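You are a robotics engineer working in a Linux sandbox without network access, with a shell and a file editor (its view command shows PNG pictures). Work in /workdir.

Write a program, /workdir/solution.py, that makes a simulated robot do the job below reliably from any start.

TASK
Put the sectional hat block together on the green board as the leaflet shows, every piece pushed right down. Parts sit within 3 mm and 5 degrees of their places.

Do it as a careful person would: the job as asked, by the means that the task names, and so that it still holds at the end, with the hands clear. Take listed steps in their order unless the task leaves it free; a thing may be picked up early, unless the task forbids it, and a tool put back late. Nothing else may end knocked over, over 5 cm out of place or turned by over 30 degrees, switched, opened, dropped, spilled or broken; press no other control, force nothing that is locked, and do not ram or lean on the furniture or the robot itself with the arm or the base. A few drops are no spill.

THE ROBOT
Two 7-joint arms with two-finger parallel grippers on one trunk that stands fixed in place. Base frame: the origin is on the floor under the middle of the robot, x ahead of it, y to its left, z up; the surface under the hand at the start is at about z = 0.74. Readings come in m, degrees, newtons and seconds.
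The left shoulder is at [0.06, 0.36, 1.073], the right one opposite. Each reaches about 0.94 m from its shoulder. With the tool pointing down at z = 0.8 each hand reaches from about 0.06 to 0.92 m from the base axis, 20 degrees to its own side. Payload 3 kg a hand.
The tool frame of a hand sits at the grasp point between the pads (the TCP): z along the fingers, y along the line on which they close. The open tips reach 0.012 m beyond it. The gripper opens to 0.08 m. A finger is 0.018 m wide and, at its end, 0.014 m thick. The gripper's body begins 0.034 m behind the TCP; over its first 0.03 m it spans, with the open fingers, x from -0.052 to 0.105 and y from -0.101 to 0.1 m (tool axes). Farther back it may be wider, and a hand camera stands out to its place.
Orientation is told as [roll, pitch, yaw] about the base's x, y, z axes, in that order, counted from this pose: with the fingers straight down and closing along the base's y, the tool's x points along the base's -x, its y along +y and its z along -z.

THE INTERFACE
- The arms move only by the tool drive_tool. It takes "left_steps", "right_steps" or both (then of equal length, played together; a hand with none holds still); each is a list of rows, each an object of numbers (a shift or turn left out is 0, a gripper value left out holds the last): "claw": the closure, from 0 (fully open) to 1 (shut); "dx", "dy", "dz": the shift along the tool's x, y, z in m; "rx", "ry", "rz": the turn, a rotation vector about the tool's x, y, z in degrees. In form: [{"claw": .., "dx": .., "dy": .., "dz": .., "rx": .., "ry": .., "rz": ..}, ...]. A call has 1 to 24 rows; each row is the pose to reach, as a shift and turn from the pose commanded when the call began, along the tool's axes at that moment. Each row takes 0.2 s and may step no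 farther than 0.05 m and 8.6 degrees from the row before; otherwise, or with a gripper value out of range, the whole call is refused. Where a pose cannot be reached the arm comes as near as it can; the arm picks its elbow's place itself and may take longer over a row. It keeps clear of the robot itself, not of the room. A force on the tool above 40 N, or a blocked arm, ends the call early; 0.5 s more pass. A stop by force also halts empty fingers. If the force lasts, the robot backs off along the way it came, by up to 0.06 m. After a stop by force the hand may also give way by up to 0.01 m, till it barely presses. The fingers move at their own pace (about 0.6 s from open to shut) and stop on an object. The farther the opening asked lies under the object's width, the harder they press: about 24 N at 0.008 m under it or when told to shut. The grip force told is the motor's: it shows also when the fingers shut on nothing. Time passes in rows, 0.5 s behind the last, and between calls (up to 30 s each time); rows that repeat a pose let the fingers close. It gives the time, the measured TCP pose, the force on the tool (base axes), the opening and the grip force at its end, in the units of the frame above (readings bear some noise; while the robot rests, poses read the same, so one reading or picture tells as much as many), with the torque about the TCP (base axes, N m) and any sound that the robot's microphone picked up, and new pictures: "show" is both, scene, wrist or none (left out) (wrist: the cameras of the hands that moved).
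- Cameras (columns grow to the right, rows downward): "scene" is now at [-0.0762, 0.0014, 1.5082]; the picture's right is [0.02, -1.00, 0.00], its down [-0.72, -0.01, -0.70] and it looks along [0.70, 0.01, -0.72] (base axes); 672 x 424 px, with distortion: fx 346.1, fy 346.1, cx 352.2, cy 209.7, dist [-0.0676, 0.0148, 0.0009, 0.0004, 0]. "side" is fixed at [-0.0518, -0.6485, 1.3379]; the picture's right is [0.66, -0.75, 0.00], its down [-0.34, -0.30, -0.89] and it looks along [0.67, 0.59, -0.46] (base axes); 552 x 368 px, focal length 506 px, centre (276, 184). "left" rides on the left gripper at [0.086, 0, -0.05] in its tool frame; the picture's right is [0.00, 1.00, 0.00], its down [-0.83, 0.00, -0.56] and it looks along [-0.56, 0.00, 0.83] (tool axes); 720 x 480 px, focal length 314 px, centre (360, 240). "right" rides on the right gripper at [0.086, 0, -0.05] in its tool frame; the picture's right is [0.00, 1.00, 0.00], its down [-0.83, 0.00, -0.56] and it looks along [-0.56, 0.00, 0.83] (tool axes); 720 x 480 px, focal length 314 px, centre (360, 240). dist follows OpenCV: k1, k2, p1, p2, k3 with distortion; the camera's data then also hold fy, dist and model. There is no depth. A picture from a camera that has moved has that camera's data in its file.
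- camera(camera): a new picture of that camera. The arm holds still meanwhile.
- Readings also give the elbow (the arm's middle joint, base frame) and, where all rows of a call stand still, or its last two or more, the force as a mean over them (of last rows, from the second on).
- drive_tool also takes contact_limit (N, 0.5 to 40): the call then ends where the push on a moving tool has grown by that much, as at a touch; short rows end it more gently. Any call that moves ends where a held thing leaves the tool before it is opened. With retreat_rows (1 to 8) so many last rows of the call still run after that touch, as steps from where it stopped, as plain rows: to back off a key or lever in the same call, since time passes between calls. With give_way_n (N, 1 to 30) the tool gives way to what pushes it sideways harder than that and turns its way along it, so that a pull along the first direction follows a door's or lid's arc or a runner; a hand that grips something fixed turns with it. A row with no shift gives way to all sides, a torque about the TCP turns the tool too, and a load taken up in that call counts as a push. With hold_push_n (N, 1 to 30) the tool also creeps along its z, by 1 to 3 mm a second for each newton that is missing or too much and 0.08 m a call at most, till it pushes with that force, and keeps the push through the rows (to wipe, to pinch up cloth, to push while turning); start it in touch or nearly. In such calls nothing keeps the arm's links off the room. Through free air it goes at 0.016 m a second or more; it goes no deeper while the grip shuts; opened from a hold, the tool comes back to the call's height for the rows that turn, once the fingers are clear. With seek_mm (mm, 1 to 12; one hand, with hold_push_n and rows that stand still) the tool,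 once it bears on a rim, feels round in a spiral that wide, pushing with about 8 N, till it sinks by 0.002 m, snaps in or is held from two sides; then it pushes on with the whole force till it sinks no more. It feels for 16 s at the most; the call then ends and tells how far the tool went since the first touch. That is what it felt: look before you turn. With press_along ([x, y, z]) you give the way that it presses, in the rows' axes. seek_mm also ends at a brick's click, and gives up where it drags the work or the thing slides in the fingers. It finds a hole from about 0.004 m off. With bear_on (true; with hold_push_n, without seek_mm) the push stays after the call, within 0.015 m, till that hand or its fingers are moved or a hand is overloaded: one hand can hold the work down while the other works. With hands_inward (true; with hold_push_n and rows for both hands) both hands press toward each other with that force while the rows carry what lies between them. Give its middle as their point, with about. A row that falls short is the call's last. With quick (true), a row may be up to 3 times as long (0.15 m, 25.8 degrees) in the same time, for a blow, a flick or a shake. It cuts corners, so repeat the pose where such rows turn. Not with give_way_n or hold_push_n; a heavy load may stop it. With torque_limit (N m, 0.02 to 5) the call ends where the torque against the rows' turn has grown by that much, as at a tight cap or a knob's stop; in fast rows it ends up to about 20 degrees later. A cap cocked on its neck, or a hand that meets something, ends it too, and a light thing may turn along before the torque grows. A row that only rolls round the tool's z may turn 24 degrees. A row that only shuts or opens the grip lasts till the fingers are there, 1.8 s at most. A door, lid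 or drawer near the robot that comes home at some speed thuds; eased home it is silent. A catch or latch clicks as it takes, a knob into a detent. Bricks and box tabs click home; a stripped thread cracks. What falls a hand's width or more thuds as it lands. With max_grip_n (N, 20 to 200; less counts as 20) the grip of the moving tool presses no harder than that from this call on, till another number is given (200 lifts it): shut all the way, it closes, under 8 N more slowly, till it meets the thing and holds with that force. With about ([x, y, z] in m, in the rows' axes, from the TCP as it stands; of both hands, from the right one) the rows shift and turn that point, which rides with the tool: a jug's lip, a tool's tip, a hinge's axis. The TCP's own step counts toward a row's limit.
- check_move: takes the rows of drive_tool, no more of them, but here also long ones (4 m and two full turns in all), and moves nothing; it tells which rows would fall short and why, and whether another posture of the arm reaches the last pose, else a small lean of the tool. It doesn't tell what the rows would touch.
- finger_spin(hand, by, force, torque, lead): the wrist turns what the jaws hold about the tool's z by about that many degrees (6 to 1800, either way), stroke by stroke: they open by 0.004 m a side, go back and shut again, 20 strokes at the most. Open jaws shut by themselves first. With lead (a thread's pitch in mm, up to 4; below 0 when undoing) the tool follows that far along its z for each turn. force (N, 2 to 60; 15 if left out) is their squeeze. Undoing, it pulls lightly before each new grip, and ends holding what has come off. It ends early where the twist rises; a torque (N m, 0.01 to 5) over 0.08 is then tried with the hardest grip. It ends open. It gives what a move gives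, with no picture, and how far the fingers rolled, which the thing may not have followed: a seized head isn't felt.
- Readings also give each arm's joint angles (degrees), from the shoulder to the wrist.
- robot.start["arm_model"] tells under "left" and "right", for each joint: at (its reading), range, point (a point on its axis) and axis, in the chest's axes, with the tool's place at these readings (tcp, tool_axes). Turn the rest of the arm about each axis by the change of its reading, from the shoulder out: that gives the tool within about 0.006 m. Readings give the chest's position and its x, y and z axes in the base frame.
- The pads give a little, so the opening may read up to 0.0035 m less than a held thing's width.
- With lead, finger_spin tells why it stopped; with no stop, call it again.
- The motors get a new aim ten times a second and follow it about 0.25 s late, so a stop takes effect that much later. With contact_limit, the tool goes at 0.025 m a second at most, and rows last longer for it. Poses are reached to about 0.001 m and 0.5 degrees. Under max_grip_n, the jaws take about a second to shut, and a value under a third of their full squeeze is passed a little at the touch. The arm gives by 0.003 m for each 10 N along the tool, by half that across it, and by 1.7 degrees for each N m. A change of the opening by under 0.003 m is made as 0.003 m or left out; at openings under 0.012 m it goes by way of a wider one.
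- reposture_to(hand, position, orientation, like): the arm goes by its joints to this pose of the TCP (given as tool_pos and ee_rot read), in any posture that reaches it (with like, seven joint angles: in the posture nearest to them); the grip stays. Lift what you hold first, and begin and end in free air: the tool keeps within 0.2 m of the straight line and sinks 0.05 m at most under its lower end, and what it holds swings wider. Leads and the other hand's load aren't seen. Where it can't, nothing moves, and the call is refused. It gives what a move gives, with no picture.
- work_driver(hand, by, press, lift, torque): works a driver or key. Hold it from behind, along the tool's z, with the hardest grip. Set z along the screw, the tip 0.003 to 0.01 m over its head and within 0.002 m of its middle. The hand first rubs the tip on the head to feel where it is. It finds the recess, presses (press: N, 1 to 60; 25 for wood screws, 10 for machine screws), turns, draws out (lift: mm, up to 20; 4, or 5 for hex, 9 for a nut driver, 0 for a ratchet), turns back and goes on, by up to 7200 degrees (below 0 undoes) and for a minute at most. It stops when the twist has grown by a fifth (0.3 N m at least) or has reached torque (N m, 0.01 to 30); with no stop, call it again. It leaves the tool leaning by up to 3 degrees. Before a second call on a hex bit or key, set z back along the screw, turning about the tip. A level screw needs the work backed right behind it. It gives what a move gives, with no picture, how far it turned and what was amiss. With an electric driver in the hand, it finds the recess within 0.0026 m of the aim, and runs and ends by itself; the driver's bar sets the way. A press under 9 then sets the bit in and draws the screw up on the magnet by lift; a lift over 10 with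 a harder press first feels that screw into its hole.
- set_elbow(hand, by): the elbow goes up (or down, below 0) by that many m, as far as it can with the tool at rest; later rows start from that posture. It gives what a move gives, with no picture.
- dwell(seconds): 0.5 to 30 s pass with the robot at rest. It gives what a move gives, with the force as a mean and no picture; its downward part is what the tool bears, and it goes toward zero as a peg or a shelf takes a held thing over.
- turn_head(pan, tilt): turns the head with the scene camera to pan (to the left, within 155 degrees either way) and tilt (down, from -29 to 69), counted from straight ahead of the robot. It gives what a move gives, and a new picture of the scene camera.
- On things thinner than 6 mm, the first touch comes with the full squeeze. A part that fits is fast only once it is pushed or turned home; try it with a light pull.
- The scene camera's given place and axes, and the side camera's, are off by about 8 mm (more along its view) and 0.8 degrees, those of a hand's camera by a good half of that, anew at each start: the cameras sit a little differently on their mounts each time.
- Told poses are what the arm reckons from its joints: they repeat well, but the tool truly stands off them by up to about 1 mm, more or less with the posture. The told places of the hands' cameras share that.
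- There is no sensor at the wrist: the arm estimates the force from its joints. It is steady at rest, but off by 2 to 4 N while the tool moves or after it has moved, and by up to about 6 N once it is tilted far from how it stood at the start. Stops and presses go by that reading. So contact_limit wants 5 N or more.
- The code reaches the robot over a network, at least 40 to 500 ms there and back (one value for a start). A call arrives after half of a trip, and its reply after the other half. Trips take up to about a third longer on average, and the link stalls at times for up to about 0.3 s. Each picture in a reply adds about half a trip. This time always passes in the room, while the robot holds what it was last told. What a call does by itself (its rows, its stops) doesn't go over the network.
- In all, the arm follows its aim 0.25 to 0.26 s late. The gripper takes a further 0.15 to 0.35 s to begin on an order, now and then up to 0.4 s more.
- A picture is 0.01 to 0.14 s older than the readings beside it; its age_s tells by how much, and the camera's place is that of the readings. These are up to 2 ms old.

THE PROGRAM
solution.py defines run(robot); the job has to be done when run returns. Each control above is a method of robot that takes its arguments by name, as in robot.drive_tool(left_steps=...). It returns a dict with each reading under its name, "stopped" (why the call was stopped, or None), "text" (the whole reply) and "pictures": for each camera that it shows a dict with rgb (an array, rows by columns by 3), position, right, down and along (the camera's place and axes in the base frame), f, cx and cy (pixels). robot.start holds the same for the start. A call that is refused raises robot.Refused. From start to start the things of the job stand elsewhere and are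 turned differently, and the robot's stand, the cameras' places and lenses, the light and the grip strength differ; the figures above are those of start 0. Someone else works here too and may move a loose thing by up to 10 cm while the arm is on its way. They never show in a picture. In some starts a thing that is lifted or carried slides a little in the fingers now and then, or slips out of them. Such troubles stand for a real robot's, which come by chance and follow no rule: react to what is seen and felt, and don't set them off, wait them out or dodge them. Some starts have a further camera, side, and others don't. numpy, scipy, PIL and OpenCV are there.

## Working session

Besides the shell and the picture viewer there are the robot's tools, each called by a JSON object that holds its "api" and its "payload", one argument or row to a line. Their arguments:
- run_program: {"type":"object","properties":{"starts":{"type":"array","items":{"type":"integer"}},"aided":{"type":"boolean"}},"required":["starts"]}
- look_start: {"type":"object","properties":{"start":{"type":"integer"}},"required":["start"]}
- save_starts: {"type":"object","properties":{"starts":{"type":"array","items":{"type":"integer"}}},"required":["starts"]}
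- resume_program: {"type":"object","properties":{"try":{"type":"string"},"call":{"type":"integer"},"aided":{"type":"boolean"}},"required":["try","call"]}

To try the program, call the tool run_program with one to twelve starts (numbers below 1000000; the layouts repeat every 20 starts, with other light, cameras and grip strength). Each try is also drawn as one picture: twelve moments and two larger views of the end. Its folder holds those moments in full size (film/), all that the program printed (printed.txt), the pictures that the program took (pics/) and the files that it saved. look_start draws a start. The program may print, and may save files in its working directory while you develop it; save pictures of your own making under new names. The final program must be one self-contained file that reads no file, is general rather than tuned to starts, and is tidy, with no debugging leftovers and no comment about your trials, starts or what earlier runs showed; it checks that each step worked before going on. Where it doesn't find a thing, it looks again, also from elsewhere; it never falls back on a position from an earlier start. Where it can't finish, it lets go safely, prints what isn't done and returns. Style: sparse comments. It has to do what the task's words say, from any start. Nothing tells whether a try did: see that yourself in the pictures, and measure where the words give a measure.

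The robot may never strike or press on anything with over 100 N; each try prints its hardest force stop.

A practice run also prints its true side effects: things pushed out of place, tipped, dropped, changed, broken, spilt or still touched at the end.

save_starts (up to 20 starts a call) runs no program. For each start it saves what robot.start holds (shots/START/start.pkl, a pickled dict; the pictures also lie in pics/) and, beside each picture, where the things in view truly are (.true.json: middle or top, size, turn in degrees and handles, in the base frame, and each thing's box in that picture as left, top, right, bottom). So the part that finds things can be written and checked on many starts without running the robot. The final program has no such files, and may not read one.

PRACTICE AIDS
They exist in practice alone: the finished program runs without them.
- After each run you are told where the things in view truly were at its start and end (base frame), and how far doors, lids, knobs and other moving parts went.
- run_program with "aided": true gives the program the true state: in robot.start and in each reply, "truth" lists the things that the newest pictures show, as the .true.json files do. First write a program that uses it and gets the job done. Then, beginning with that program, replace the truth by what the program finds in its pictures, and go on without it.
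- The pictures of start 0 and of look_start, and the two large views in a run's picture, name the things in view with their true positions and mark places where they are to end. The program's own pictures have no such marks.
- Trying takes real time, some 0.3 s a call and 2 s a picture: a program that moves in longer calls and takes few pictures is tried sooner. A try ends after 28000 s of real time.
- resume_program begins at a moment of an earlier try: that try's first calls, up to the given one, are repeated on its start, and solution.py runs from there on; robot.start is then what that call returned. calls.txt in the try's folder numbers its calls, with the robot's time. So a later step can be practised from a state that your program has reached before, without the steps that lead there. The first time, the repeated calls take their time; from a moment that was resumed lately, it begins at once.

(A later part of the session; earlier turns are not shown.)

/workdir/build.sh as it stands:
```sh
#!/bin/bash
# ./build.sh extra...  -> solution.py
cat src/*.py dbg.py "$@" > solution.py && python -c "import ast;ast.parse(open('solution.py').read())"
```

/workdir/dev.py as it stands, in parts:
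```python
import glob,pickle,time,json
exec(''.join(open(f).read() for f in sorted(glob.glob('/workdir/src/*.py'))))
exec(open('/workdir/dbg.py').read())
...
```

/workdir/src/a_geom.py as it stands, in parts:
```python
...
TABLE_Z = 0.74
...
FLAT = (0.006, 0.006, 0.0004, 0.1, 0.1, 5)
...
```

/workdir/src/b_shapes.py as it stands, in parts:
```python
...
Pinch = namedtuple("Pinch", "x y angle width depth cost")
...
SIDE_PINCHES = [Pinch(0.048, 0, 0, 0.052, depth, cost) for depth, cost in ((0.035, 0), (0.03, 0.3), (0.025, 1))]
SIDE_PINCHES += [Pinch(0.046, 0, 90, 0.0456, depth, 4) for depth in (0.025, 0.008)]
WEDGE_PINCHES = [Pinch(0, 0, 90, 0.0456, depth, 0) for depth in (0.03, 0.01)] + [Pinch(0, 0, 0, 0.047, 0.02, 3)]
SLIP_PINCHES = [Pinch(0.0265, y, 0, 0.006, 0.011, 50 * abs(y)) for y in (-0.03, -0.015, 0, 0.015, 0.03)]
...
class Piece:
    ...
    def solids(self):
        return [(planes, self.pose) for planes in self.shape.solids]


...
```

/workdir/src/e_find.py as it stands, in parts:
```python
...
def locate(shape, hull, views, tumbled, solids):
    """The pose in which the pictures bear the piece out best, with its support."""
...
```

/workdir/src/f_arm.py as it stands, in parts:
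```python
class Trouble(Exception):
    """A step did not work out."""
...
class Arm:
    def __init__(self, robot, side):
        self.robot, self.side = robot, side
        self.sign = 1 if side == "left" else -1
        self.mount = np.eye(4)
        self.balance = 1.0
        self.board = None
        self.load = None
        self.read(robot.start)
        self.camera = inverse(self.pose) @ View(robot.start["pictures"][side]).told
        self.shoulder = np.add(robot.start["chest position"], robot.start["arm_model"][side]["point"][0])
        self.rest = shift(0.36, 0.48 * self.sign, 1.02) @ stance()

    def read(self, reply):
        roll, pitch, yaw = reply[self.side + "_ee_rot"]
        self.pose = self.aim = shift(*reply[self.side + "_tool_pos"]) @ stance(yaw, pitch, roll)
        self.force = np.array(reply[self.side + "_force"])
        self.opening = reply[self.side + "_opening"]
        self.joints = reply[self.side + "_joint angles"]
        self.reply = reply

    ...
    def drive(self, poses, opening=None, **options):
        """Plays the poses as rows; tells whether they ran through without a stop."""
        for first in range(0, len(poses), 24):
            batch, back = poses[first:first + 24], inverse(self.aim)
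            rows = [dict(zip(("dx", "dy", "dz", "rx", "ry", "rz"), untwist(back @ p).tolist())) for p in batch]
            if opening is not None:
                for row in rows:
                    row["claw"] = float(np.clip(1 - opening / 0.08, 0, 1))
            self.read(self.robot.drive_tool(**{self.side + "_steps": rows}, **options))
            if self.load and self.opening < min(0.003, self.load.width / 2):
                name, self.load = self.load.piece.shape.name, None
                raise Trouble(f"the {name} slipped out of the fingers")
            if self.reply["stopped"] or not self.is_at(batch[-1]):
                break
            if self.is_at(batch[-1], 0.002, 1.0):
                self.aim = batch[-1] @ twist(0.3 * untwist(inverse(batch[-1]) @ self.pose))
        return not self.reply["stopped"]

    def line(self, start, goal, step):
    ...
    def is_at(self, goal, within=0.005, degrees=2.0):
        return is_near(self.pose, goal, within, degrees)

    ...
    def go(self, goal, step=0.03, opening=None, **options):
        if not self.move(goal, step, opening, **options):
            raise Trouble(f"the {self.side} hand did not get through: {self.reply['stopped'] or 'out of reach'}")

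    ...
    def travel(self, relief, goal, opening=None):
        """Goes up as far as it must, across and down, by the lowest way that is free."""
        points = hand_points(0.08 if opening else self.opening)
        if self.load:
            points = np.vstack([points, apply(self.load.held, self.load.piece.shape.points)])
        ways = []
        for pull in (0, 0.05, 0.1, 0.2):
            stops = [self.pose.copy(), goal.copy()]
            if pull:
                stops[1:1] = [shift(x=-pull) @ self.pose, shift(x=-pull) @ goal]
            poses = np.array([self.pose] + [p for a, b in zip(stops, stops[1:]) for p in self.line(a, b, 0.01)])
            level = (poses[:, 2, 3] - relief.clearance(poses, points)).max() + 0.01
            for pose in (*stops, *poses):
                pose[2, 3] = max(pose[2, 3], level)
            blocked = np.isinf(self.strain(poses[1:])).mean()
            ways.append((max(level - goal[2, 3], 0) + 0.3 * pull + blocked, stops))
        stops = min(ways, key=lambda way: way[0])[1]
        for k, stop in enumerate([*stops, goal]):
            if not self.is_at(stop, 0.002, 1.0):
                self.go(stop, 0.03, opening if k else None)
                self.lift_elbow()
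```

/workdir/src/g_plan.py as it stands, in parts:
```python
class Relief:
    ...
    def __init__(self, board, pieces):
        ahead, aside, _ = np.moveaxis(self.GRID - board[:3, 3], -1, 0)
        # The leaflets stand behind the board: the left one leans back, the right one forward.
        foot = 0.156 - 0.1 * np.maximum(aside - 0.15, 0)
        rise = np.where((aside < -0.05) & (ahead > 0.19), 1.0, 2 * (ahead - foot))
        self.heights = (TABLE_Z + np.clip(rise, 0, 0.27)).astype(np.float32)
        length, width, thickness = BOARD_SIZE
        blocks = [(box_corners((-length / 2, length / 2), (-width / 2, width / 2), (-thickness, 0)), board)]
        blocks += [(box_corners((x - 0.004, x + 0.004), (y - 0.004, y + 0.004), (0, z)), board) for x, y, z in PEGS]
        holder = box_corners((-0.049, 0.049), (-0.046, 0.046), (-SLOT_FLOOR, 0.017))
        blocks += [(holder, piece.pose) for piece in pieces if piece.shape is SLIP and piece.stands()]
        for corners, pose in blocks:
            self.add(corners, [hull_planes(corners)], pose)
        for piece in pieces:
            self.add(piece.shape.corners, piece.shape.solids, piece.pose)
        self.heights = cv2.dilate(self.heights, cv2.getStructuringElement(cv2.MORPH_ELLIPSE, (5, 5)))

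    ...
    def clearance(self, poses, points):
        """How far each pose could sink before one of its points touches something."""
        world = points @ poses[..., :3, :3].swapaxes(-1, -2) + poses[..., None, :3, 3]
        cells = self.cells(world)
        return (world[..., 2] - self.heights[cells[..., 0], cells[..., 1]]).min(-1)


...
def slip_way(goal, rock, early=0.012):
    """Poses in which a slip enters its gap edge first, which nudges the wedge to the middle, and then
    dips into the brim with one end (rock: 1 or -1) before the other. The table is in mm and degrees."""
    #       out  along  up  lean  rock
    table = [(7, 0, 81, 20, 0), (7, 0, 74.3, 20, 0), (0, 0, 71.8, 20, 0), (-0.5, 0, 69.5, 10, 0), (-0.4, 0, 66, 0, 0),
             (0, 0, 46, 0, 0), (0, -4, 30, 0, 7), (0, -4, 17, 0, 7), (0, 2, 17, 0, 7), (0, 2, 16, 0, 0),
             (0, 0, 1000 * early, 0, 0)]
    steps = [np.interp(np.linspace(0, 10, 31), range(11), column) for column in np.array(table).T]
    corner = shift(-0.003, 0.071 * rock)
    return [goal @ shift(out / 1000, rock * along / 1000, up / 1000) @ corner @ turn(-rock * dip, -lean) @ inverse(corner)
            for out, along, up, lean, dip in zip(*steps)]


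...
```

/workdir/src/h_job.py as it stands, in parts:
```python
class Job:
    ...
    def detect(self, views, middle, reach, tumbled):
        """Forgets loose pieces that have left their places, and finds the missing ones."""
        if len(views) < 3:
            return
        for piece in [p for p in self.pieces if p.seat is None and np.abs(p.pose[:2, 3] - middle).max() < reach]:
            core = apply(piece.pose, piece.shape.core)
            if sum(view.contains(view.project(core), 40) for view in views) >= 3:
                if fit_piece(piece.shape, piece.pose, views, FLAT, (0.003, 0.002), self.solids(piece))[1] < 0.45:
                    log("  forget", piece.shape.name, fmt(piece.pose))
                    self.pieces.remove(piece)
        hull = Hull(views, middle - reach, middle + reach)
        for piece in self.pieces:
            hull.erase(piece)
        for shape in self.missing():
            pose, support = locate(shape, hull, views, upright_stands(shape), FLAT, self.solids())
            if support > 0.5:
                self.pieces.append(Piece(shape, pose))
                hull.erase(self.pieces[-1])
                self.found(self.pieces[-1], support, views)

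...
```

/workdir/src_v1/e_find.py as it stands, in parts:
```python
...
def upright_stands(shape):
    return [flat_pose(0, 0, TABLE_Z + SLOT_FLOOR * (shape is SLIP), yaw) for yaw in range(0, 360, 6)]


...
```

View /workdir/start0/pics/000_scene.png

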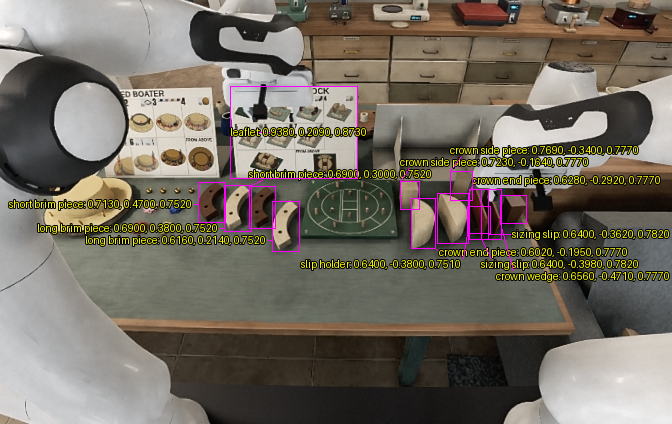

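View /workdir/start0/pics/000_side.png

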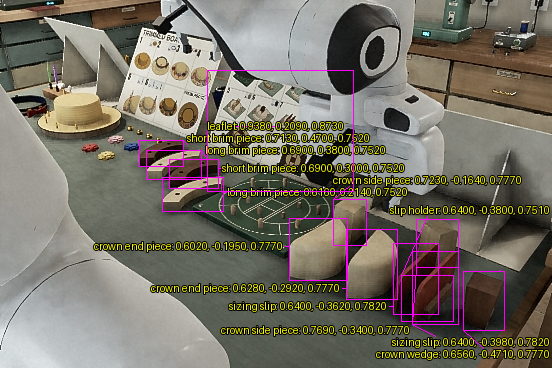

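```bash
cd /workdir && python - <<'EOF'
import re
def sub(f,a,b,n=1):
    s=open(f).read(); assert a in s,(f,a); open(f,'w').write(s.replace(a,b,n))
sub('src/f_arm.py',"""        self.heights = (TABLE_Z + np.clip(rise, 0, 0.27)).astype(np.float32)
""","""        cabinet = 0.115 * ((aside < -0.54) & (ahead > 0.03))
        self.heights = (TABLE_Z + np.clip(rise, cabinet, 0.27)).astype(np.float32)
""")
sub('src/g_plan.py',"""    table = [(7, 0, 81, 20, 0), (7, 0, 74.3, 20, 0), (0, 0, 71.8, 20, 0), (-0.5, 0, 69.5, 10, 0), (-0.4, 0, 66, 0, 0),""",
"""    table = [(7, 0, 81, 20, 0), (7, 0, 74.3, 20, 0), (-2, 0, 71.3, 20, 0), (-2, 0, 69, 10, 0), (-1.2, 0, 65, 0, 0),""")
sub('src/f_arm.py',"""            if self.load and self.opening < min(0.003, self.load.width / 2):
                name, self.load = self.load.piece.shape.name, None
                raise Trouble(f"the {name} slipped out of the fingers")
            if self.reply["stopped"] or not self.is_at(batch[-1]):
                break
""","""            self.check_load()
            if self.stopped or not self.is_at(batch[-1]):
                break
""")
sub('src/f_arm.py',"""            self.read(self.robot.drive_tool(**{self.side + "_steps": rows}, **options))
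""","""            self.read(self.robot.drive_tool(**{self.side + "_steps": rows}, **options))
            self.stopped = self.reply["stopped"]
""")
sub('src/f_arm.py',"""        return not self.reply["stopped"]
""","""        return not self.stopped

    def check_load(self):
        if self.load and self.reply[self.side + "_gripper_force"] < 8:
            self.read(self.robot.dwell(seconds=1.5))
        if self.load and self.opening < self.load.width / 2:
            name, self.load = self.load.piece.shape.name, None
            raise Trouble(f"the {name} slipped out of the fingers")
""")
sub('src/f_arm.py',"{self.reply['stopped'] or 'out of reach'}","{self.stopped or 'out of reach'}")
sub('src/f_arm.py',"""        self.load = None
        self.read(robot.start)""","""        self.load = None
        self.stopped = None
        self.read(robot.start)""")
sub('src/b_shapes.py',"""SIDE_PINCHES += [Pinch(0.046, 0, 90, 0.0456, depth, 4) for depth in (0.025, 0.008)]
WEDGE_PINCHES = [Pinch(0, 0, 90, 0.0456, depth, 0) for depth in (0.03, 0.01)]""","""SIDE_PINCHES += [Pinch(0.046, 0, 90, 0.0456, depth, cost) for depth, cost in ((0.025, 4), (0.008, 9))]
WEDGE_PINCHES = [Pinch(0, 0, 90, 0.0456, depth, 0) for depth in (0.03, 0.013)]""")
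sub('src/f_arm.py',"""relief.clearance(poses, points)).max() + 0.01""","""relief.clearance(poses, points)).max() + 0.012""")
sub('src/h_job.py',"self.solids(piece))[1] < 0.45","self.solids(piece))[1] < 0.35")
sub('src/h_job.py',"""            pose, support = locate(shape, hull, views, upright_stands(shape), FLAT, self.solids())
            if support > 0.5:""","""            pose, support = locate(shape, hull, views, False, self.solids())
            if support < 0.5 and tumbled:
                pose, support = locate(shape, hull, views, True, self.solids())
            if support > 0.48:""")
EOF
./build.sh aid.py && python t_plan.py 0 2 5 9 10 15 19 2>&1 | cut -c1-150
```

```text
--- start 0 (0.69, 0.02) 11
early 11.0 == long brim piece seat 0 left cost 6.4 G [-1.0, 53.0, 16.0] yaw -64 pitch 0 from (690.0 380.0 740.0) yaw 90.0 til
time 18
--- start 2 (0.64, -0.13) 11
early 12.3 == long brim piece seat 0 right cost 5.6 G [3.0, 43.0, 18.0] yaw 110 pitch 12 from (643.0 232.0 740.0) yaw 92.0 til
early  7.2 == short brim piece seat -90 right cost 3.6 G [10.0, 20.0, 22.0] yaw 103 pitch 6 from (685.0 138.0 740.0) yaw 90.0 til
time 22
--- start 5 (0.59, -0.08) 11
early  8.7 == long brim piece seat 0 left cost 5.8 G [6.0, 34.0, 23.0] yaw -75 pitch -18 from (612.0 115.0 740.0) yaw 90.0 til
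early  9.0 == crown side piece seat 0 right cost 5.8 G [-0.0, 0.0, 79.0] yaw 0 pitch 0 from (681.0 -281.0 740.0) yaw 1.0 til
early  9.0 == crown side piece seat 180 right cost 5.8 G [-0.0, 0.0, 79.0] yaw 0 pitch 0 from (677.0 -476.0 740.0) yaw 14.0 ti
time 26
--- start 9 (0.69, 0.07) 11
early 11.8 == long brim piece seat 0 left cost 5.6 G [6.0, 33.0, 19.0] yaw -75 pitch -24 from (657.0 263.0 740.0) yaw -96.0 ti
time 18
--- start 10 (0.64, -0.13) 11
early 12.7 == long brim piece seat 0 right cost 7.2 G [8.0, 24.0, 27.0] yaw 100 pitch 18 from (648.0 64.0 740.0) yaw 91.0 tilt
time 23
--- start 15 (0.74, 0.02) 11
early  0.0 == long brim piece seat 0 left cost 6.0 G [-2.0, 54.0, 18.0] yaw -64 pitch -18 from (733.0 213.0 740.0) yaw 88.0 til
early  5.9 == short brim piece seat -90 left cost 3.9 G [12.0, -11.0, 27.0] yaw -97 pitch 12 from (740.0 300.0 740.0) yaw 90.0 til
early  9.0 == crown side piece seat 0 right cost 6.8 G [-3.0, 0.0, 81.0] yaw 0 pitch -18 from (825.0 -355.0 740.0) yaw 0.0 til
time 21
--- start 19 (0.69, -0.08) 11
early  1.4 == long brim piece seat 0 left cost 9.4 G [5.0, 36.0, 28.0] yaw -75 pitch -30 from (698.0 113.0 740.0) yaw 89.0 til
time 23Traceback (most recent call last):
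  File "<stdin>", line 4, in <module>
  File "<stdin>", line 3, in sub
AssertionError: ('src/f_arm.py', '        self.heights = (TABLE_Z + np.clip(rise, 0, 0.27)).astype(np.float32)\n')
```

```bash
cd /workdir && cat > ed.py <<'EOF'
import glob
def sub(a,b,n=1):
    hits=[f for f in sorted(glob.glob('/workdir/src/*.py')) if a in open(f).read()]
    assert len(hits)==1,(hits,a[:80])
    s=open(hits[0]).read(); assert n!=1 or s.count(a)==1,('many',a[:80]); open(hits[0],'w').write(s.replace(a,b))
EOF
python - <<'EOF'
from ed import sub
sub("""        self.heights = (TABLE_Z + np.clip(rise, 0, 0.27)).astype(np.float32)
""","""        cabinet = 0.115 * ((aside < -0.54) & (ahead > 0.03))
        self.heights = (TABLE_Z + np.clip(rise, cabinet, 0.27)).astype(np.float32)
""")
sub("""    table = [(7, 0, 81, 20, 0), (7, 0, 74.3, 20, 0), (0, 0, 71.8, 20, 0), (-0.5, 0, 69.5, 10, 0), (-0.4, 0, 66, 0, 0),""",
"""    table = [(7, 0, 81, 20, 0), (7, 0, 74.3, 20, 0), (-2, 0, 71.3, 20, 0), (-2, 0, 69, 10, 0), (-1.2, 0, 65, 0, 0),""")
sub("""            if self.load and self.opening < min(0.003, self.load.width / 2):
                name, self.load = self.load.piece.shape.name, None
                raise Trouble(f"the {name} slipped out of the fingers")
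            if self.reply["stopped"] or not self.is_at(batch[-1]):
                break
""","""            self.check_load()
            if self.stopped or not self.is_at(batch[-1]):
                break
""")
sub("""            self.read(self.robot.drive_tool(**{self.side + "_steps": rows}, **options))
""","""            self.read(self.robot.drive_tool(**{self.side + "_steps": rows}, **options))
            self.stopped = self.reply["stopped"]
""")
sub("""        return not self.reply["stopped"]
""","""        return not self.stopped

    def check_load(self):
        if self.load and self.reply[self.side + "_gripper_force"] < 8:
            self.read(self.robot.dwell(seconds=1.5))
        if self.load and self.opening < self.load.width / 2:
            name, self.load = self.load.piece.shape.name, None
            raise Trouble(f"the {name} slipped out of the fingers")
""")
sub("{self.reply['stopped'] or 'out of reach'}","{self.stopped or 'out of reach'}")
sub("""        self.load = None
        self.read(robot.start)""","""        self.load = None
        self.stopped = None
        self.read(robot.start)""")
sub("""SIDE_PINCHES += [Pinch(0.046, 0, 90, 0.0456, depth, 4) for depth in (0.025, 0.008)]
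WEDGE_PINCHES = [Pinch(0, 0, 90, 0.0456, depth, 0) for depth in (0.03, 0.01)]""","""SIDE_PINCHES += [Pinch(0.046, 0, 90, 0.0456, depth, cost) for depth, cost in ((0.025, 4), (0.008, 9))]
WEDGE_PINCHES = [Pinch(0, 0, 90, 0.0456, depth, 0) for depth in (0.03, 0.013)]""")
sub("""relief.clearance(poses, points)).max() + 0.01""","""relief.clearance(poses, points)).max() + 0.012""")
sub("self.solids(piece))[1] < 0.45","self.solids(piece))[1] < 0.35")
sub("""            pose, support = locate(shape, hull, views, upright_stands(shape), FLAT, self.solids())
            if support > 0.5:""","""            pose, support = locate(shape, hull, views, False, self.solids())
            if support < 0.5 and tumbled:
                pose, support = locate(shape, hull, views, True, self.solids())
            if support > 0.48:""")
EOF
./build.sh aid.py && python t_plan.py 0 2 5 15 2>&1 | cut -c1-150
```

```text
--- start 0 (0.69, 0.02) 11
early 11.0 == long brim piece seat 0 left cost 6.4 G [-1.0, 53.0, 16.0] yaw -64 pitch 0 from (690.0 380.0 740.0) yaw 90.0 til
FAIL no crown wedge is where a hand can take it
time 19
--- start 2 (0.64, -0.13) 11
early 12.3 == long brim piece seat 0 right cost 5.6 G [3.0, 43.0, 18.0] yaw 110 pitch 12 from (643.0 232.0 740.0) yaw 92.0 til
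early  7.2 == short brim piece seat -90 right cost 3.6 G [10.0, 20.0, 22.0] yaw 103 pitch 6 from (685.0 138.0 740.0) yaw 90.0 til
early  0.0 == crown side piece seat None right cost 9.4 G [-1.0, 0.0, 64.0] yaw 180 pitch 12 from (717.0 -595.0 740.0) yaw -63.0 t
FAIL no crown wedge is where a hand can take it
time 25
--- start 5 (0.59, -0.08) 11
early  8.7 == long brim piece seat 0 left cost 5.8 G [6.0, 34.0, 23.0] yaw -75 pitch -18 from (612.0 115.0 740.0) yaw 90.0 til
early  0.0 == crown side piece seat None right cost 9.0 G [-0.0, 0.0, 62.0] yaw 0 pitch 0 from (681.0 -281.0 740.0) yaw 1.0 til
early  0.0 == crown side piece seat None right cost 9.0 G [-0.0, 0.0, 62.0] yaw 0 pitch 0 from (677.0 -476.0 740.0) yaw 14.0 ti
FAIL no crown wedge is where a hand can take it
time 29
--- start 15 (0.74, 0.02) 11
early  0.0 == long brim piece seat 0 left cost 6.0 G [-2.0, 54.0, 18.0] yaw -64 pitch -18 from (733.0 213.0 740.0) yaw 88.0 til
early  5.9 == short brim piece seat -90 left cost 3.9 G [12.0, -11.0, 27.0] yaw -97 pitch 12 from (740.0 300.0 740.0) yaw 90.0 til
early  0.0 == crown side piece seat None right cost 11.1 G [-0.0, 0.0, 62.0] yaw 0 pitch 0 from (825.0 -355.0 740.0) yaw 0.0 til
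FAIL no crown wedge is where a hand can take it
time 19
```

```bash
cd /workdir && python - <<'EOF'
from ed import sub
sub('WEDGE_PINCHES, 0.013)','WEDGE_PINCHES, 0.016)')
EOF
./build.sh aid.py && python t_plan.py 0 2>&1 | cut -c1-150
```

```text
--- start 0 (0.69, 0.02) 11
early 11.0 == long brim piece seat 0 left cost 6.4 G [-1.0, 53.0, 16.0] yaw -64 pitch 0 from (690.0 380.0 740.0) yaw 90.0 til
time 18
```

{"api": "run_program", "payload": {
  "starts": [2,6,9,10,11,12,13,14,15,16],
  "aided": true
}}

```text
start 2: the program ran to its end; ended at 139 s after 65 calls; force stops 1, the hardest at 40 N; side effects: hb long0 is still touched; picture: runs/022_start2/film.png
truly, at the start (base frame, m): long brim piece middle [0.632, 0.058, 0.752], turned 0.0 degrees; short brim piece middle [0.685, 0.138, 0.752], turned 90.0 degrees; crown end piece middle [0.559, -0.337, 0.777], turned -91.0 degrees; crown side piece middle [0.695, -0.323, 0.777], turned -86.0 degrees; sizing slip middle [0.594, -0.535, 0.782], turned -111.0 degrees; long brim piece middle [0.643, 0.232, 0.752], turned 2.0 degrees; short brim piece middle [0.613, 0.324, 0.752], turned 84.0 degrees; crown end piece middle [0.584, -0.433, 0.777], turned -77.0 degrees; crown side piece middle [0.717, -0.595, 0.777], turned -153.0 degrees; sizing slip middle [0.582, -0.569, 0.782], turned -111.0 degrees; crown wedge middle [0.702, -0.425, 0.777], turned -100.0 degrees; leaflet middle [0.883, 0.085, 0.873], turned -90.0 degrees
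truly, at the end (base frame, m): long brim piece middle [0.556, -0.133, 0.791], turned 91.0 degrees; short brim piece middle [0.685, 0.138, 0.752], turned 90.0 degrees; crown end piece middle [0.559, -0.337, 0.777], turned -91.0 degrees; crown side piece middle [0.695, -0.323, 0.777], turned -86.0 degrees; sizing slip middle [0.594, -0.535, 0.782], turned -111.0 degrees; long brim piece middle [0.643, 0.232, 0.752], turned 2.0 degrees; short brim piece middle [0.613, 0.324, 0.752], turned 84.0 degrees; crown end piece middle [0.584, -0.433, 0.777], turned -77.0 degrees; crown side piece middle [0.717, -0.595, 0.777], turned -153.0 degrees; sizing slip middle [0.582, -0.569, 0.782], turned -111.0 degrees; crown wedge middle [0.702, -0.425, 0.777], turned -100.0 degrees; slip holder middle [0.588, -0.552, 0.751], turned -111.0 degrees; leaflet middle [0.883, 0.085, 0.873], turned -90.0 degrees; leaflet middle [0.876, -0.42, 0.873], turned 90.0 degrees

start 6: the program ran to its end; ended at 660 s after 368 calls; force stops 0; side effects: none; picture: runs/022_start6/film.png
truly, at the start (base frame, m): long brim piece middle [0.64, 0.27, 0.752], turned 0.0 degrees; short brim piece middle [0.64, 0.35, 0.752], turned 90.0 degrees; crown end piece middle [0.61, -0.143, 0.777], turned -94.0 degrees; crown side piece middle [0.732, -0.151, 0.777], turned -39.0 degrees; sizing slip middle [0.566, -0.324, 0.782], turned -95.0 degrees; long brim piece middle [0.651, 0.465, 0.752], turned 10.0 degrees; short brim piece middle [0.449, 0.44, 0.752], turned -94.0 degrees; crown end piece middle [0.5, -0.237, 0.777], turned -77.0 degrees; crown side piece middle [0.642, -0.263, 0.777], turned -100.0 degrees; sizing slip middle [0.563, -0.359, 0.782], turned -95.0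 degrees; crown wedge middle [0.618, -0.427, 0.777], turned -172.0 degrees; slip holder middle [0.565, -0.342, 0.751], turned -95.0 degrees; leaflet middle [0.881, 0.278, 0.873], turned -86.0 degrees; leaflet middle [0.876, -0.22, 0.873], turned 90.0 degrees
truly, at the end (base frame, m): long brim piece middle [0.727, 0.07, 0.77], turned -90.0 degrees; short brim piece middle [0.642, -0.027, 0.77], turned -90.0 degrees; crown end piece middle [0.643, 0.011, 0.795], turned -90.0 degrees; crown side piece middle [0.595, 0.071, 0.795], turned 91.0 degrees; sizing slip middle [0.566, -0.324, 0.782], turned -95.0 degrees; long brim piece middle [0.557, 0.07, 0.77], turned 90.0 degrees; short brim piece middle [0.642, 0.167, 0.77], turned 90.0 degrees; crown end piece middle [0.642, 0.129, 0.795], turned 90.0 degrees; crown side piece middle [0.689, 0.07, 0.795], turned -90.0 degrees; sizing slip middle [0.563, -0.359, 0.782], turned -95.0 degrees; crown wedge middle [0.618, -0.427, 0.777], turned -172.0 degrees; slip holder middle [0.565, -0.342, 0.751], turned -95.0 degrees; yellow felt flower middle [0.555, 0.63, 0.746], turned -67.0 degrees; leaflet middle [0.876, -0.22, 0.873], turned 90.0 degrees; red felt flower middle [0.555, 0.715, 0.746], turned -90.0 degrees; blue felt flower middle [0.64, 0.63, 0.746], turned -21.0 degrees

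start 9: the program ran to its end; ended at 591 s after 353 calls; force stops 0; side effects: none; picture: runs/022_start9/film.png
truly, at the start (base frame, m): long brim piece middle [0.657, 0.263, 0.752], turned 174.0 degrees; short brim piece middle [0.69, 0.35, 0.752], turned 90.0 degrees; crown end piece middle [0.643, -0.126, 0.777], turned -94.0 degrees; crown side piece middle [0.762, -0.12, 0.777], turned -80.0 degrees; sizing slip middle [0.655, -0.362, 0.782], turned -66.0 degrees; long brim piece middle [0.69, 0.43, 0.752], turned 0.0 degrees; short brim piece middle [0.635, 0.523, 0.752], turned 96.0 degrees; crown end piece middle [0.615, -0.236, 0.777], turned -77.0 degrees; crown side piece middle [0.761, -0.286, 0.777], turned -92.0 degrees; sizing slip middle [0.669, -0.394, 0.782], turned -66.0 degrees; crown wedge middle [0.749, -0.207, 0.777], turned 24.0 degrees; slip holder middle [0.662, -0.378, 0.751], turned -66.0 degrees; leaflet middle [0.938, 0.269, 0.873], turned -86.0 degrees
truly, at the end (base frame, m): long brim piece middle [0.606, 0.07, 0.77], turned 90.0 degrees; short brim piece middle [0.692, -0.027, 0.77], turned -90.0 degrees; crown end piece middle [0.693, 0.129, 0.795], turned 90.0 degrees; crown side piece middle [0.645, 0.071, 0.795], turned 90.0 degrees; sizing slip middle [0.69, 0.097, 0.795], turned 90.0 degrees; long brim piece middle [0.777, 0.07, 0.77], turned -90.0 degrees; short brim piece middle [0.692, 0.167, 0.77], turned 90.0 degrees; crown end piece middle [0.692, 0.011, 0.795], turned -90.0 degrees; crown side piece middle [0.739, 0.071, 0.795], turned -90.0 degrees; sizing slip middle [0.691, 0.044, 0.795], turned -90.0 degrees; crown wedge middle [0.692, 0.07, 0.795], turned -90.0 degrees; yellow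 felt flower middle [0.605, 0.63, 0.746], turned -67.0 degrees; slip holder middle [0.662, -0.378, 0.751], turned -66.0 degrees; red felt flower middle [0.605, 0.715, 0.746], turned -90.0 degrees
truly, parts that move: iron heat dial turns from 0 (shut) to 270 (open) degrees: 0 at the start, 0 to 0 on the way, 0 at the end

start 10: the program ran to its end; ended at 716 s after 392 calls; force stops 0; side effects: none; picture: runs/022_start10/film.png
truly, at the start (base frame, m): long brim piece middle [0.648, 0.064, 0.752], turned 1.0 degrees; short brim piece middle [0.64, 0.15, 0.752], turned 90.0 degrees; crown end piece middle [0.533, -0.335, 0.777], turned -80.0 degrees; crown side piece middle [0.719, -0.349, 0.777], turned -103.0 degrees; sizing slip middle [0.502, -0.526, 0.782], turned -68.0 degrees; long brim piece middle [0.609, 0.243, 0.752], turned 2.0 degrees; short brim piece middle [0.586, 0.334, 0.752], turned -88.0 degrees; crown end piece middle [0.629, -0.427, 0.777], turned -86.0 degrees; crown side piece middle [0.68, -0.507, 0.777], turned -69.0 degrees; sizing slip middle [0.515, -0.559, 0.782], turned -68.0 degrees; crown wedge middle [0.716, -0.596, 0.777], turned 87.0 degrees; slip holder middle [0.509, -0.542, 0.751], turned -68.0 degrees
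truly, at the end (base frame, m): long brim piece middle [0.556, -0.13, 0.77], turned 90.0 degrees; short brim piece middle [0.642, -0.227, 0.77], turned -90.0 degrees; crown end piece middle [0.642, -0.071, 0.795], turned 90.0 degrees; crown side piece middle [0.689, -0.131, 0.795], turned -90.0 degrees; sizing slip middle [0.642, -0.157, 0.795], turned -90.0 degrees; long brim piece middle [0.728, -0.13, 0.77], turned -90.0 degrees; short brim piece middle [0.642, -0.033, 0.77], turned 90.0 degrees; crown end piece middle [0.642, -0.189, 0.795], turned -90.0 degrees; crown side piece middle [0.595, -0.131, 0.795], turned 90.0 degrees; sizing slip middle [0.644, -0.104, 0.795], turned 90.0 degrees; crown wedge middle [0.641, -0.131, 0.795], turned -90.0 degrees; slip holder middle [0.509, -0.542, 0.751], turned -68.0 degrees; red felt flower middle [0.555, 0.515, 0.746], turned -90.0 degrees; yellow felt flower middle [0.555, 0.43, 0.746], turned -67.0 degrees; pink felt flower middle [0.64, 0.515, 0.746], turned -44.0 degrees; blue felt flower middle [0.64, 0.43, 0.746], turned -21.0 degrees

start 11: the program ran to its end; ended at 742 s after 423 calls; force stops 0; side effects: none; picture: runs/022_start11/film.png
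truly, at the start (base frame, m): long brim piece middle [0.69, 0.17, 0.752], turned 0.0 degrees; short brim piece middle [0.69, 0.25, 0.752], turned 90.0 degrees; crown end piece middle [0.642, -0.231, 0.777], turned -86.0 degrees; crown side piece middle [0.777, -0.264, 0.777], turned -93.0 degrees; sizing slip middle [0.621, -0.417, 0.782], turned -82.0 degrees; long brim piece middle [0.69, 0.33, 0.752], turned 0.0 degrees; short brim piece middle [0.631, 0.414, 0.752], turned 91.0 degrees; crown end piece middle [0.498, -0.334, 0.777], turned 86.0 degrees; crown side piece middle [0.708, -0.338, 0.777], turned -155.0 degrees; sizing slip middle [0.626, -0.452, 0.782], turned -82.0 degrees; crown wedge middle [0.655, -0.521, 0.777], turned 146.0 degrees; slip holder middle [0.624, -0.434, 0.751], turned -82.0 degrees
truly, at the end (base frame, m): long brim piece middle [0.606, -0.03, 0.77], turned 90.0 degrees; short brim piece middle [0.693, -0.127, 0.77], turned -90.0 degrees; crown end piece middle [0.692, -0.089, 0.795], turned -90.0 degrees; crown side piece middle [0.645, -0.029, 0.795], turned 90.0 degrees; sizing slip middle [0.693, -0.003, 0.795], turned 90.0 degrees; long brim piece middle [0.778, -0.03, 0.77], turned -90.0 degrees; short brim piece middle [0.692, 0.067, 0.77], turned 90.0 degrees; crown end piece middle [0.692, 0.03, 0.795], turned 90.0 degrees; crown side piece middle [0.739, -0.029, 0.795], turned -90.0 degrees; sizing slip middle [0.692, -0.056, 0.795], turned -90.0 degrees; crown wedge middle [0.691, -0.029, 0.795], turned 90.0 degrees; yellow felt flower middle [0.605, 0.53, 0.746], turned -67.0 degrees; slip holder middle [0.624, -0.434, 0.751], turned -82.0 degrees; red felt flower middle [0.605, 0.615, 0.746], turned -90.0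 degrees; blue felt flower middle [0.69, 0.53, 0.746], turned -21.0 degrees

start 12: the program ran to its end; ended at 699 s after 387 calls; force stops 0; side effects: none; picture: runs/022_start12/film.png
truly, at the start (base frame, m): long brim piece middle [0.727, 0.216, 0.752], turned 0.0 degrees; short brim piece middle [0.69, 0.3, 0.752], turned 90.0 degrees; crown end piece middle [0.616, -0.178, 0.777], turned -98.0 degrees; crown side piece middle [0.766, -0.197, 0.777], turned -120.0 degrees; sizing slip middle [0.622, -0.356, 0.782], turned -73.0 degrees; long brim piece middle [0.675, 0.386, 0.752], turned -4.0 degrees; short brim piece middle [0.731, 0.49, 0.752], turned 94.0 degrees; crown end piece middle [0.587, -0.281, 0.777], turned -92.0 degrees; crown side piece middle [0.759, -0.332, 0.777], turned -64.0 degrees; sizing slip middle [0.632, -0.391, 0.782], turned -73.0 degrees; crown wedge middle [0.774, -0.417, 0.777], turned 118.0 degrees; slip holder middle [0.627, -0.373, 0.751], turned -73.0 degrees
truly, at the end (base frame, m): long brim piece middle [0.777, 0.02, 0.77], turned -90.0 degrees; short brim piece middle [0.692, -0.078, 0.77], turned -90.0 degrees; crown end piece middle [0.692, -0.039, 0.795], turned -90.0 degrees; crown side piece middle [0.739, 0.02, 0.795], turned -90.0 degrees; sizing slip middle [0.622, -0.356, 0.782], turned -73.0 degrees; long brim piece middle [0.607, 0.02, 0.77], turned 90.0 degrees; short brim piece middle [0.692, 0.117, 0.77], turned 90.0 degrees; crown end piece middle [0.691, 0.079, 0.795], turned 90.0 degrees; crown side piece middle [0.645, 0.02, 0.795], turned 90.0 degrees; sizing slip middle [0.632, -0.391, 0.782], turned -73.0 degrees; crown wedge middle [0.774, -0.417, 0.777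], turned 118.0 degrees; slip holder middle [0.627, -0.373, 0.751], turned -73.0 degrees; yellow felt flower middle [0.605, 0.58, 0.746], turned -67.0 degrees; leaflet middle [0.926, -0.27, 0.873], turned 90.0 degrees; red felt flower middle [0.605, 0.665, 0.746], turned -90.0 degrees; blue felt flower middle [0.69, 0.58, 0.746], turned -21.0 degrees

start 13: the program ran to its end; ended at 609 s after 333 calls; force stops 0; side effects: none; picture: runs/022_start13/film.png
truly, at the start (base frame, m): long brim piece middle [0.647, 0.214, 0.752], turned 4.0 degrees; short brim piece middle [0.69, 0.3, 0.752], turned 90.0 degrees; crown end piece middle [0.61, -0.18, 0.777], turned -89.0 degrees; crown side piece middle [0.771, -0.182, 0.777], turned -59.0 degrees; sizing slip middle [0.66, -0.376, 0.782], turned -117.0 degrees; long brim piece middle [0.69, 0.38, 0.752], turned 0.0 degrees; short brim piece middle [0.651, 0.478, 0.752], turned 81.0 degrees; crown end piece middle [0.625, -0.263, 0.777], turned 85.0 degrees; crown side piece middle [0.782, -0.423, 0.777], turned -15.0 degrees; sizing slip middle [0.644, -0.408, 0.782], turned -117.0 degrees; crown wedge middle [0.775, -0.275, 0.777], turned 26.0 degrees; slip holder middle [0.652, -0.392, 0.751], turned -117.0 degrees; leaflet middle [0.936, 0.214, 0.873], turned -88.0 degrees
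truly, at the end (base frame, m): long brim piece middle [0.607, 0.02, 0.77], turned 90.0 degrees; short brim piece middle [0.692, 0.117, 0.77], turned 90.0 degrees; crown end piece middle [0.692, -0.039, 0.795], turned -90.0 degrees; crown side piece middle [0.646, 0.02, 0.795], turned 90.0 degrees; sizing slip middle [0.66, -0.376, 0.782], turned -117.0 degrees; long brim piece middle [0.777, 0.02, 0.77], turned -90.0 degrees; short brim piece middle [0.692, -0.078, 0.77], turned -90.0 degrees; crown end piece middle [0.693, 0.079, 0.795], turned 90.0 degrees; crown side piece middle [0.782, -0.423, 0.777], turned -15.0 degrees; sizing slip middle [0.644, -0.408, 0.782], turned -117.0 degrees; crown wedge middle [0.775, -0.275, 0.777], turned 26.0 degrees; slip holder middle [0.652, -0.392, 0.751], turned -117.0 degrees; yellow felt flower middle [0.605, 0.58, 0.746], turned -67.0 degrees; leaflet middle [0.926, -0.27, 0.873], turned 90.0 degrees; red felt flower middle [0.605, 0.665, 0.746], turned -90.0 degrees; blue felt flower middle [0.69, 0.58, 0.746], turned -21.0 degrees

start 14: the program ran to its end; ended at 773 s after 434 calls; force stops 0; side effects: none; picture: runs/022_start14/film.png
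truly, at the start (base frame, m): long brim piece middle [0.571, 0.11, 0.752], turned 0.0 degrees; short brim piece middle [0.59, 0.2, 0.752], turned 90.0 degrees; crown end piece middle [0.538, -0.292, 0.777], turned -98.0 degrees; crown side piece middle [0.662, -0.263, 0.777], turned -88.0 degrees; sizing slip middle [0.435, -0.483, 0.782], turned -101.0 degrees; long brim piece middle [0.59, 0.28, 0.752], turned 0.0 degrees; short brim piece middle [0.553, 0.381, 0.752], turned -83.0 degrees; crown end piece middle [0.52, -0.401, 0.777], turned -91.0 degrees; crown side piece middle [0.588, -0.472, 0.777], turned -92.0 degrees; sizing slip middle [0.428, -0.518, 0.782], turned -101.0 degrees; crown wedge middle [0.644, -0.396, 0.777], turned 36.0 degrees; slip holder middle [0.431, -0.501, 0.751], turned -101.0 degrees; leaflet middle [0.847, 0.079, 0.873], turned -91.0 degrees; leaflet middle [0.826, -0.37, 0.873], turned 90.0 degrees
truly, at the end (base frame, m): long brim piece middle [0.506, -0.08, 0.77], turned 90.0 degrees; short brim piece middle [0.592, 0.017, 0.77], turned 90.0 degrees; crown end piece middle [0.592, -0.14, 0.795], turned -90.0 degrees; crown side piece middle [0.639, -0.079, 0.795], turned -90.0 degrees; sizing slip middle [0.591, -0.106, 0.795], turned -90.0 degrees; long brim piece middle [0.677, -0.08, 0.77], turned -90.0 degrees; short brim piece middle [0.592, -0.177, 0.77], turned -90.0 degrees; crown end piece middle [0.592, -0.021, 0.795], turned 90.0 degrees; crown side piece middle [0.545, -0.08, 0.795], turned 90.0 degrees; sizing slip middle [0.499, -0.305, 0.743], turned 51.0 degrees; crown wedge middle [0.591, -0.08, 0.795], turned -90.0 degrees; slip holder middle [0.431, -0.501, 0.751], turned -102.0 degrees; yellow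 felt flower middle [0.505, 0.48, 0.746], turned -67.0 degrees; red felt flower middle [0.505, 0.565, 0.746], turned -90.0 degrees; blue felt flower middle [0.59, 0.48, 0.746], turned -21.0 degrees; pink felt flower middle [0.59, 0.565, 0.746], turned -44.0 degrees

start 15: the program ran to its end; ended at 610 s after 305 calls; force stops 0; side effects: none; picture: runs/022_start15/film.png
truly, at the start (base frame, m): long brim piece middle [0.733, 0.213, 0.752], turned -2.0 degrees; short brim piece middle [0.74, 0.3, 0.752], turned 90.0 degrees; crown end piece middle [0.639, -0.178, 0.777], turned -111.0 degrees; crown side piece middle [0.789, -0.176, 0.777], turned -71.0 degrees; sizing slip middle [0.715, -0.402, 0.782], turned -67.0 degrees; long brim piece middle [0.74, 0.38, 0.752], turned 0.0 degrees; short brim piece middle [0.637, 0.478, 0.752], turned 81.0 degrees; crown end piece middle [0.64, -0.287, 0.777], turned -91.0 degrees; crown side piece middle [0.825, -0.355, 0.777], turned -90.0 degrees; sizing slip middle [0.729, -0.435, 0.782], turned -67.0 degrees; crown wedge middle [0.757, -0.287, 0.777], turned -73.0 degrees; leaflet middle [0.991, 0.217, 0.873], turned -93.0 degrees; slip holder middle [0.722, -0.418, 0.751], turned -67.0 degrees
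truly, at the end (base frame, m): long brim piece middle [0.657, 0.02, 0.77], turned 90.0 degrees; short brim piece middle [0.742, -0.076, 0.77], turned -90.0 degrees; crown end piece middle [0.639, -0.177, 0.777], turned -110.0 degrees; crown side piece middle [0.789, -0.176, 0.777], turned -71.0 degrees; sizing slip middle [0.715, -0.402, 0.782], turned -67.0 degrees; long brim piece middle [0.827, 0.02, 0.77], turned -90.0 degrees; short brim piece middle [0.742, 0.117, 0.77], turned 90.0 degrees; crown end piece middle [0.637, -0.254, 0.787], turned -91.0 degrees; crown side piece middle [0.825, -0.355, 0.777], turned -90.0 degrees; sizing slip middle [0.729, -0.435, 0.782], turned -67.0 degrees; crown wedge middle [0.757, -0.287, 0.777], turned -73.0 degrees; slip holder middle [0.722, -0.418, 0.751], turned -67.0 degrees; leaflet middle [0.976, -0.27, 0.873], turned 90.0 degrees; yellow felt flower middle [0.655, 0.58, 0.746], turned -67.0 degrees; red felt flower middle [0.655, 0.665, 0.746], turned -90.0 degrees

start 16: the program ran to its end; ended at 564 s after 340 calls; force stops 0; side effects: none; picture: runs/022_start16/film.png
truly, at the start (base frame, m): long brim piece middle [0.604, 0.111, 0.752], turned 1.0 degrees; short brim piece middle [0.59, 0.2, 0.752], turned 90.0 degrees; crown end piece middle [0.491, -0.292, 0.777], turned -97.0 degrees; crown side piece middle [0.672, -0.328, 0.777], turned -110.0 degrees; sizing slip middle [0.461, -0.442, 0.782], turned -88.0 degrees; long brim piece middle [0.594, 0.296, 0.752], turned 3.0 degrees; short brim piece middle [0.63, 0.389, 0.752], turned 87.0 degrees; crown end piece middle [0.522, -0.382, 0.777], turned -90.0 degrees; crown side piece middle [0.607, -0.496, 0.777],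 turned -110.0 degrees; sizing slip middle [0.462, -0.478, 0.782], turned -88.0 degrees; crown wedge middle [0.433, -0.553, 0.777], turned 3.0 degrees; slip holder middle [0.462, -0.46, 0.751], turned -88.0 degrees; leaflet middle [0.826, 0.122, 0.873], turned -88.0 degrees; leaflet middle [0.826, -0.37, 0.873], turned 90.0 degrees
truly, at the end (base frame, m): long brim piece middle [0.506, -0.08, 0.77], turned 90.0 degrees; short brim piece middle [0.592, -0.177, 0.77], turned -90.0 degrees; crown end piece middle [0.592, -0.139, 0.795], turned -90.0 degrees; crown side piece middle [0.639, -0.079, 0.795], turned -90.0 degrees; sizing slip middle [0.592, -0.107, 0.795], turned -90.0 degrees; long brim piece middle [0.678, -0.08, 0.77], turned -90.0 degrees; short brim piece middle [0.593, 0.017, 0.77], turned 90.0 degrees; crown end piece middle [0.592, -0.02, 0.795], turned 90.0 degrees; crown side piece middle [0.545, -0.079, 0.795], turned 90.0 degrees; sizing slip middle [0.594, -0.053, 0.795], turned 90.0 degrees; crown wedge middle [0.592, -0.079, 0.795], turned 90.0 degrees; slip holder middle [0.462, -0.46, 0.751], turned -88.0 degrees; yellow felt flower middle [0.505, 0.48, 0.746], turned -67.0 degrees; red felt flower middle [0.505, 0.565, 0.746], turned -90.0 degrees; blue felt flower middle [0.59, 0.48, 0.746], turned -21.0 degrees; pink felt flower middle [0.59, 0.565, 0.746], turned -44.0 degrees
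```

```bash
cd /workdir; for s in 2 6 9 10 11 12 13 14 15 16; do echo "#### $s: found $(grep -c found runs/022_start$s/log.txt)"; grep -E "TROUBLE|SLID|stop:|text:|failed|forget|cpu|push" runs/022_start$s/log.txt | cut -c1-190; done
```

```text
#### 2: found 11
[65]    stop: stopped in row 1 (left hand): the force on the tool passed its limit at 40 N (the readings are from after the stop); the commanded pose is now the mea
[65]    go failed: at [548.0, -154.0, 793.0] [-80.0, -0.0, -1.0] goal [549.0, -154.0, 784.0] [-80.0, 0.0, -0.0] strain 0.0 0.0 [46.7, 49.4, -0.3, 86.1, 1.0, 44.7, -33.9]
[65] TROUBLE the left hand did not get through: stopped in row 1 (left hand): the force on the tool passed its limit at 40 N (the readings are from after the stop); the commanded pose is now
[65] cpu 31.915605919 seated 0
#### 6: found 11
[140]   held [-0.3, 0.1, 1.1, -0.5, -0.8, -0.4] 0.38 [2.9, -0.2, 1.8, -0.3, -0.1, -2.3] 0.55 SLID
[171]    stop: stopped in row 12 (left hand): the force on the tool changed by as much as was asked; the commanded pose now lies on the row's line, as far along as t
[177]    stop: stopped in row 12 (left hand): the force on the tool changed by as much as was asked; the commanded pose now lies on the row's line, as far along as t
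[178]    stop: stopped in row 2 (left hand): it sank and bears again, or is held from two sides; the commanded pose is now the measured one
[178]    text: ['the left tool went since the first touch: [-0.001, 0.0, -0.0118]']
[263] TROUBLE no crown wedge is where a hand can take it
[289] TROUBLE no crown wedge is where a hand can take it
[316] TROUBLE no crown wedge is where a hand can take it
[342] TROUBLE no crown wedge is where a hand can take it
[368] cpu 66.103899233 seated 8
#### 9: found 12
[106] TROUBLE the short brim piece is no longer in its place
[313]   held [-0.1, 0.0, 0.3, 0.1, -0.4, 0.1] 0.81 [-0.0, 0.0, 2.0, 0.1, -1.1, 0.1] 0.9 SLID
[353] cpu 56.485515829 seated 11
#### 10: found 12
[170]    stop: stopped in row 5 (right hand): the held thing left the tool; the commanded pose is now the measured one
[171]    go failed: at [628.0, -427.0, 874.0] [4.0, 0.0, 0.0] goal [629.0, -427.0, 879.0] [4.0, 0.0, -0.0] strain 0.0 0.0 [12.0, 21.9, -18.7, 122.2, 11.2, 37.8, -18.3]
[171] TROUBLE the crown end piece slipped out of the fingers
[225]    stop: stopped in row 13 (right hand): the force on the tool changed by as much as was asked; the commanded pose now lies on the row's line, as far along as 
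[278]   held [0.4, 0.2, 0.0, 0.7, 0.2, 0.0] 0.19 [0.9, 0.3, 2.2, 1.5, -0.0, -0.5] 0.42 SLID
[392] cpu 66.70763232 seated 11
#### 11: found 13
[54] TROUBLE the long brim piece is no longer in its place
[78]    stop: stopped in row 2 (left hand): the held thing left the tool; the commanded pose is now the measured one
[79]    go failed: at [618.0, 163.0, 806.0] [-179.0, 0.0, 0.0] goal [618.0, 163.0, 807.0] [-179.0, -0.0, 0.0] strain 0.0 0.0 [7.8, 32.0, 11.3, 117.6, -11.5, 31.4, -152.0]
[79] TROUBLE the long brim piece slipped out of the fingers
[130]   held [-0.2, -0.2, 0.4, 0.0, -1.5, -0.7] 0.36 [-0.5, -0.1, -0.1, -0.0, -3.8, -1.0] 0.68 SLID
[179]   held [-0.0, 0.2, -0.1, 0.1, -0.9, 0.5] 0.47 [-2.2, 0.3, -0.0, 0.1, -0.5, 1.8] 0.57 SLID
[181]    stop: stopped in row 10 (left hand): the force on the tool changed by as much as was asked; the commanded pose now lies on the row's line, as far along as t
[187]    stop: stopped in row 10 (left hand): the force on the tool changed by as much as was asked; the commanded pose now lies on the row's line, as far along as t
[188]    text: ['the left tool went since the first touch: [0.0012, 0.0001, -0.0016]']
[380]   held [0.3, -0.2, 0.3, -0.5, -0.2, 0.0] 0.52 [-0.6, 0.3, 6.5, -0.3, -0.0, 0.0] 0.62 SLID
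[423] cpu 62.016108656 seated 11
#### 12: found 12
[88]   held [-0.0, -0.1, -0.2, -0.3, -1.0, -0.4] 0.47 [-0.1, -0.1, -0.2, -0.0, -1.4, -0.2] 0.65 SLID
[230] TROUBLE the crown side piece is no longer in its place
[282] TROUBLE no crown wedge is where a hand can take it
[308] TROUBLE no crown wedge is where a hand can take it
[334] TROUBLE no crown wedge is where a hand can take it
[361] TROUBLE no crown wedge is where a hand can take it
[387] cpu 75.37929770800001 seated 8
#### 13: found 11
[226] TROUBLE no crown side piece is where a hand can take it
[252] TROUBLE no crown side piece is where a hand can take it
[279] TROUBLE no crown side piece is where a hand can take it
[305] TROUBLE no crown side piece is where a hand can take it
[333] cpu 74.797585091 seated 7
#### 14: found 13
[189] TROUBLE the crown end piece is no longer in its place
[317]    stop: stopped in row 9 (right hand): the held thing left the tool; the commanded pose is now the measured one
[317]    text: ['heard: thud, thud']
[317]    go failed: at [507.0, -322.0, 922.0] [-6.0, -0.0, -0.0] goal [593.0, -106.0, 921.0] [0.0, -0.0, 0.0] strain 0.0 0.0 [17.1, -2.6, -12.3, 146.9, -1.3, 35.3, 12.3]
[317] TROUBLE the sizing slip slipped out of the fingers
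[354] TROUBLE no sizing slip is where a hand can take it
[381] TROUBLE no sizing slip is where a hand can take it
[408] TROUBLE no sizing slip is where a hand can take it
[434] cpu 58.341821258 seated 10
#### 15: found 13
[107]   held [0.3, -0.1, 0.8, -0.1, -1.4, -0.0] 0.24 [0.9, 0.3, -0.2, 0.2, -7.0, -0.8] 0.71 SLID
[109]   held [0.5, -0.0, 1.0, -0.3, -1.8, -0.1] 0.3 [0.5, 0.1, 0.1, -0.3, -5.1, -0.3] 0.69 SLID
[111]   held [0.4, 0.1, 0.6, 0.0, -2.9, -0.4] 0.47 [0.3, 0.1, 0.1, 0.0, -4.3, -0.4] 0.68 SLID
[140]    stop: stopped in row 7 (left hand): the held thing left the tool; the commanded pose is now the measured one
[140]    go failed: at [676.0, 332.0, 817.0] [2.0, 0.0, 0.0] goal [733.0, 133.0, 818.0] [7.0, -0.0, 0.0] strain 0.0 0.0 [17.2, 34.4, -14.7, 111.5, 13.6, 36.1, -4.5]
[140] TROUBLE the short brim piece slipped out of the fingers
[212]    stop: stopped in row 5 (right hand): the held thing left the tool; the commanded pose is now the measured one
[212]    go failed: at [639.0, -286.0, 878.0] [-1.0, -0.0, -0.0] goal [640.0, -286.0, 880.0] [-1.0, -0.0, 0.0] strain 0.0 0.0 [-21.9, 25.1, 29.6, 119.5, -19.3, 39.8, 20.9]
[212] TROUBLE the crown end piece slipped out of the fingers
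[224] TROUBLE no crown end piece is where a hand can take it
[252] TROUBLE no crown end piece is where a hand can take it
[278] TROUBLE no crown end piece is where a hand can take it
[305] cpu 88.93959580399999 seated 4
#### 16: found 11
[340] cpu 43.418583402 seated 11
```

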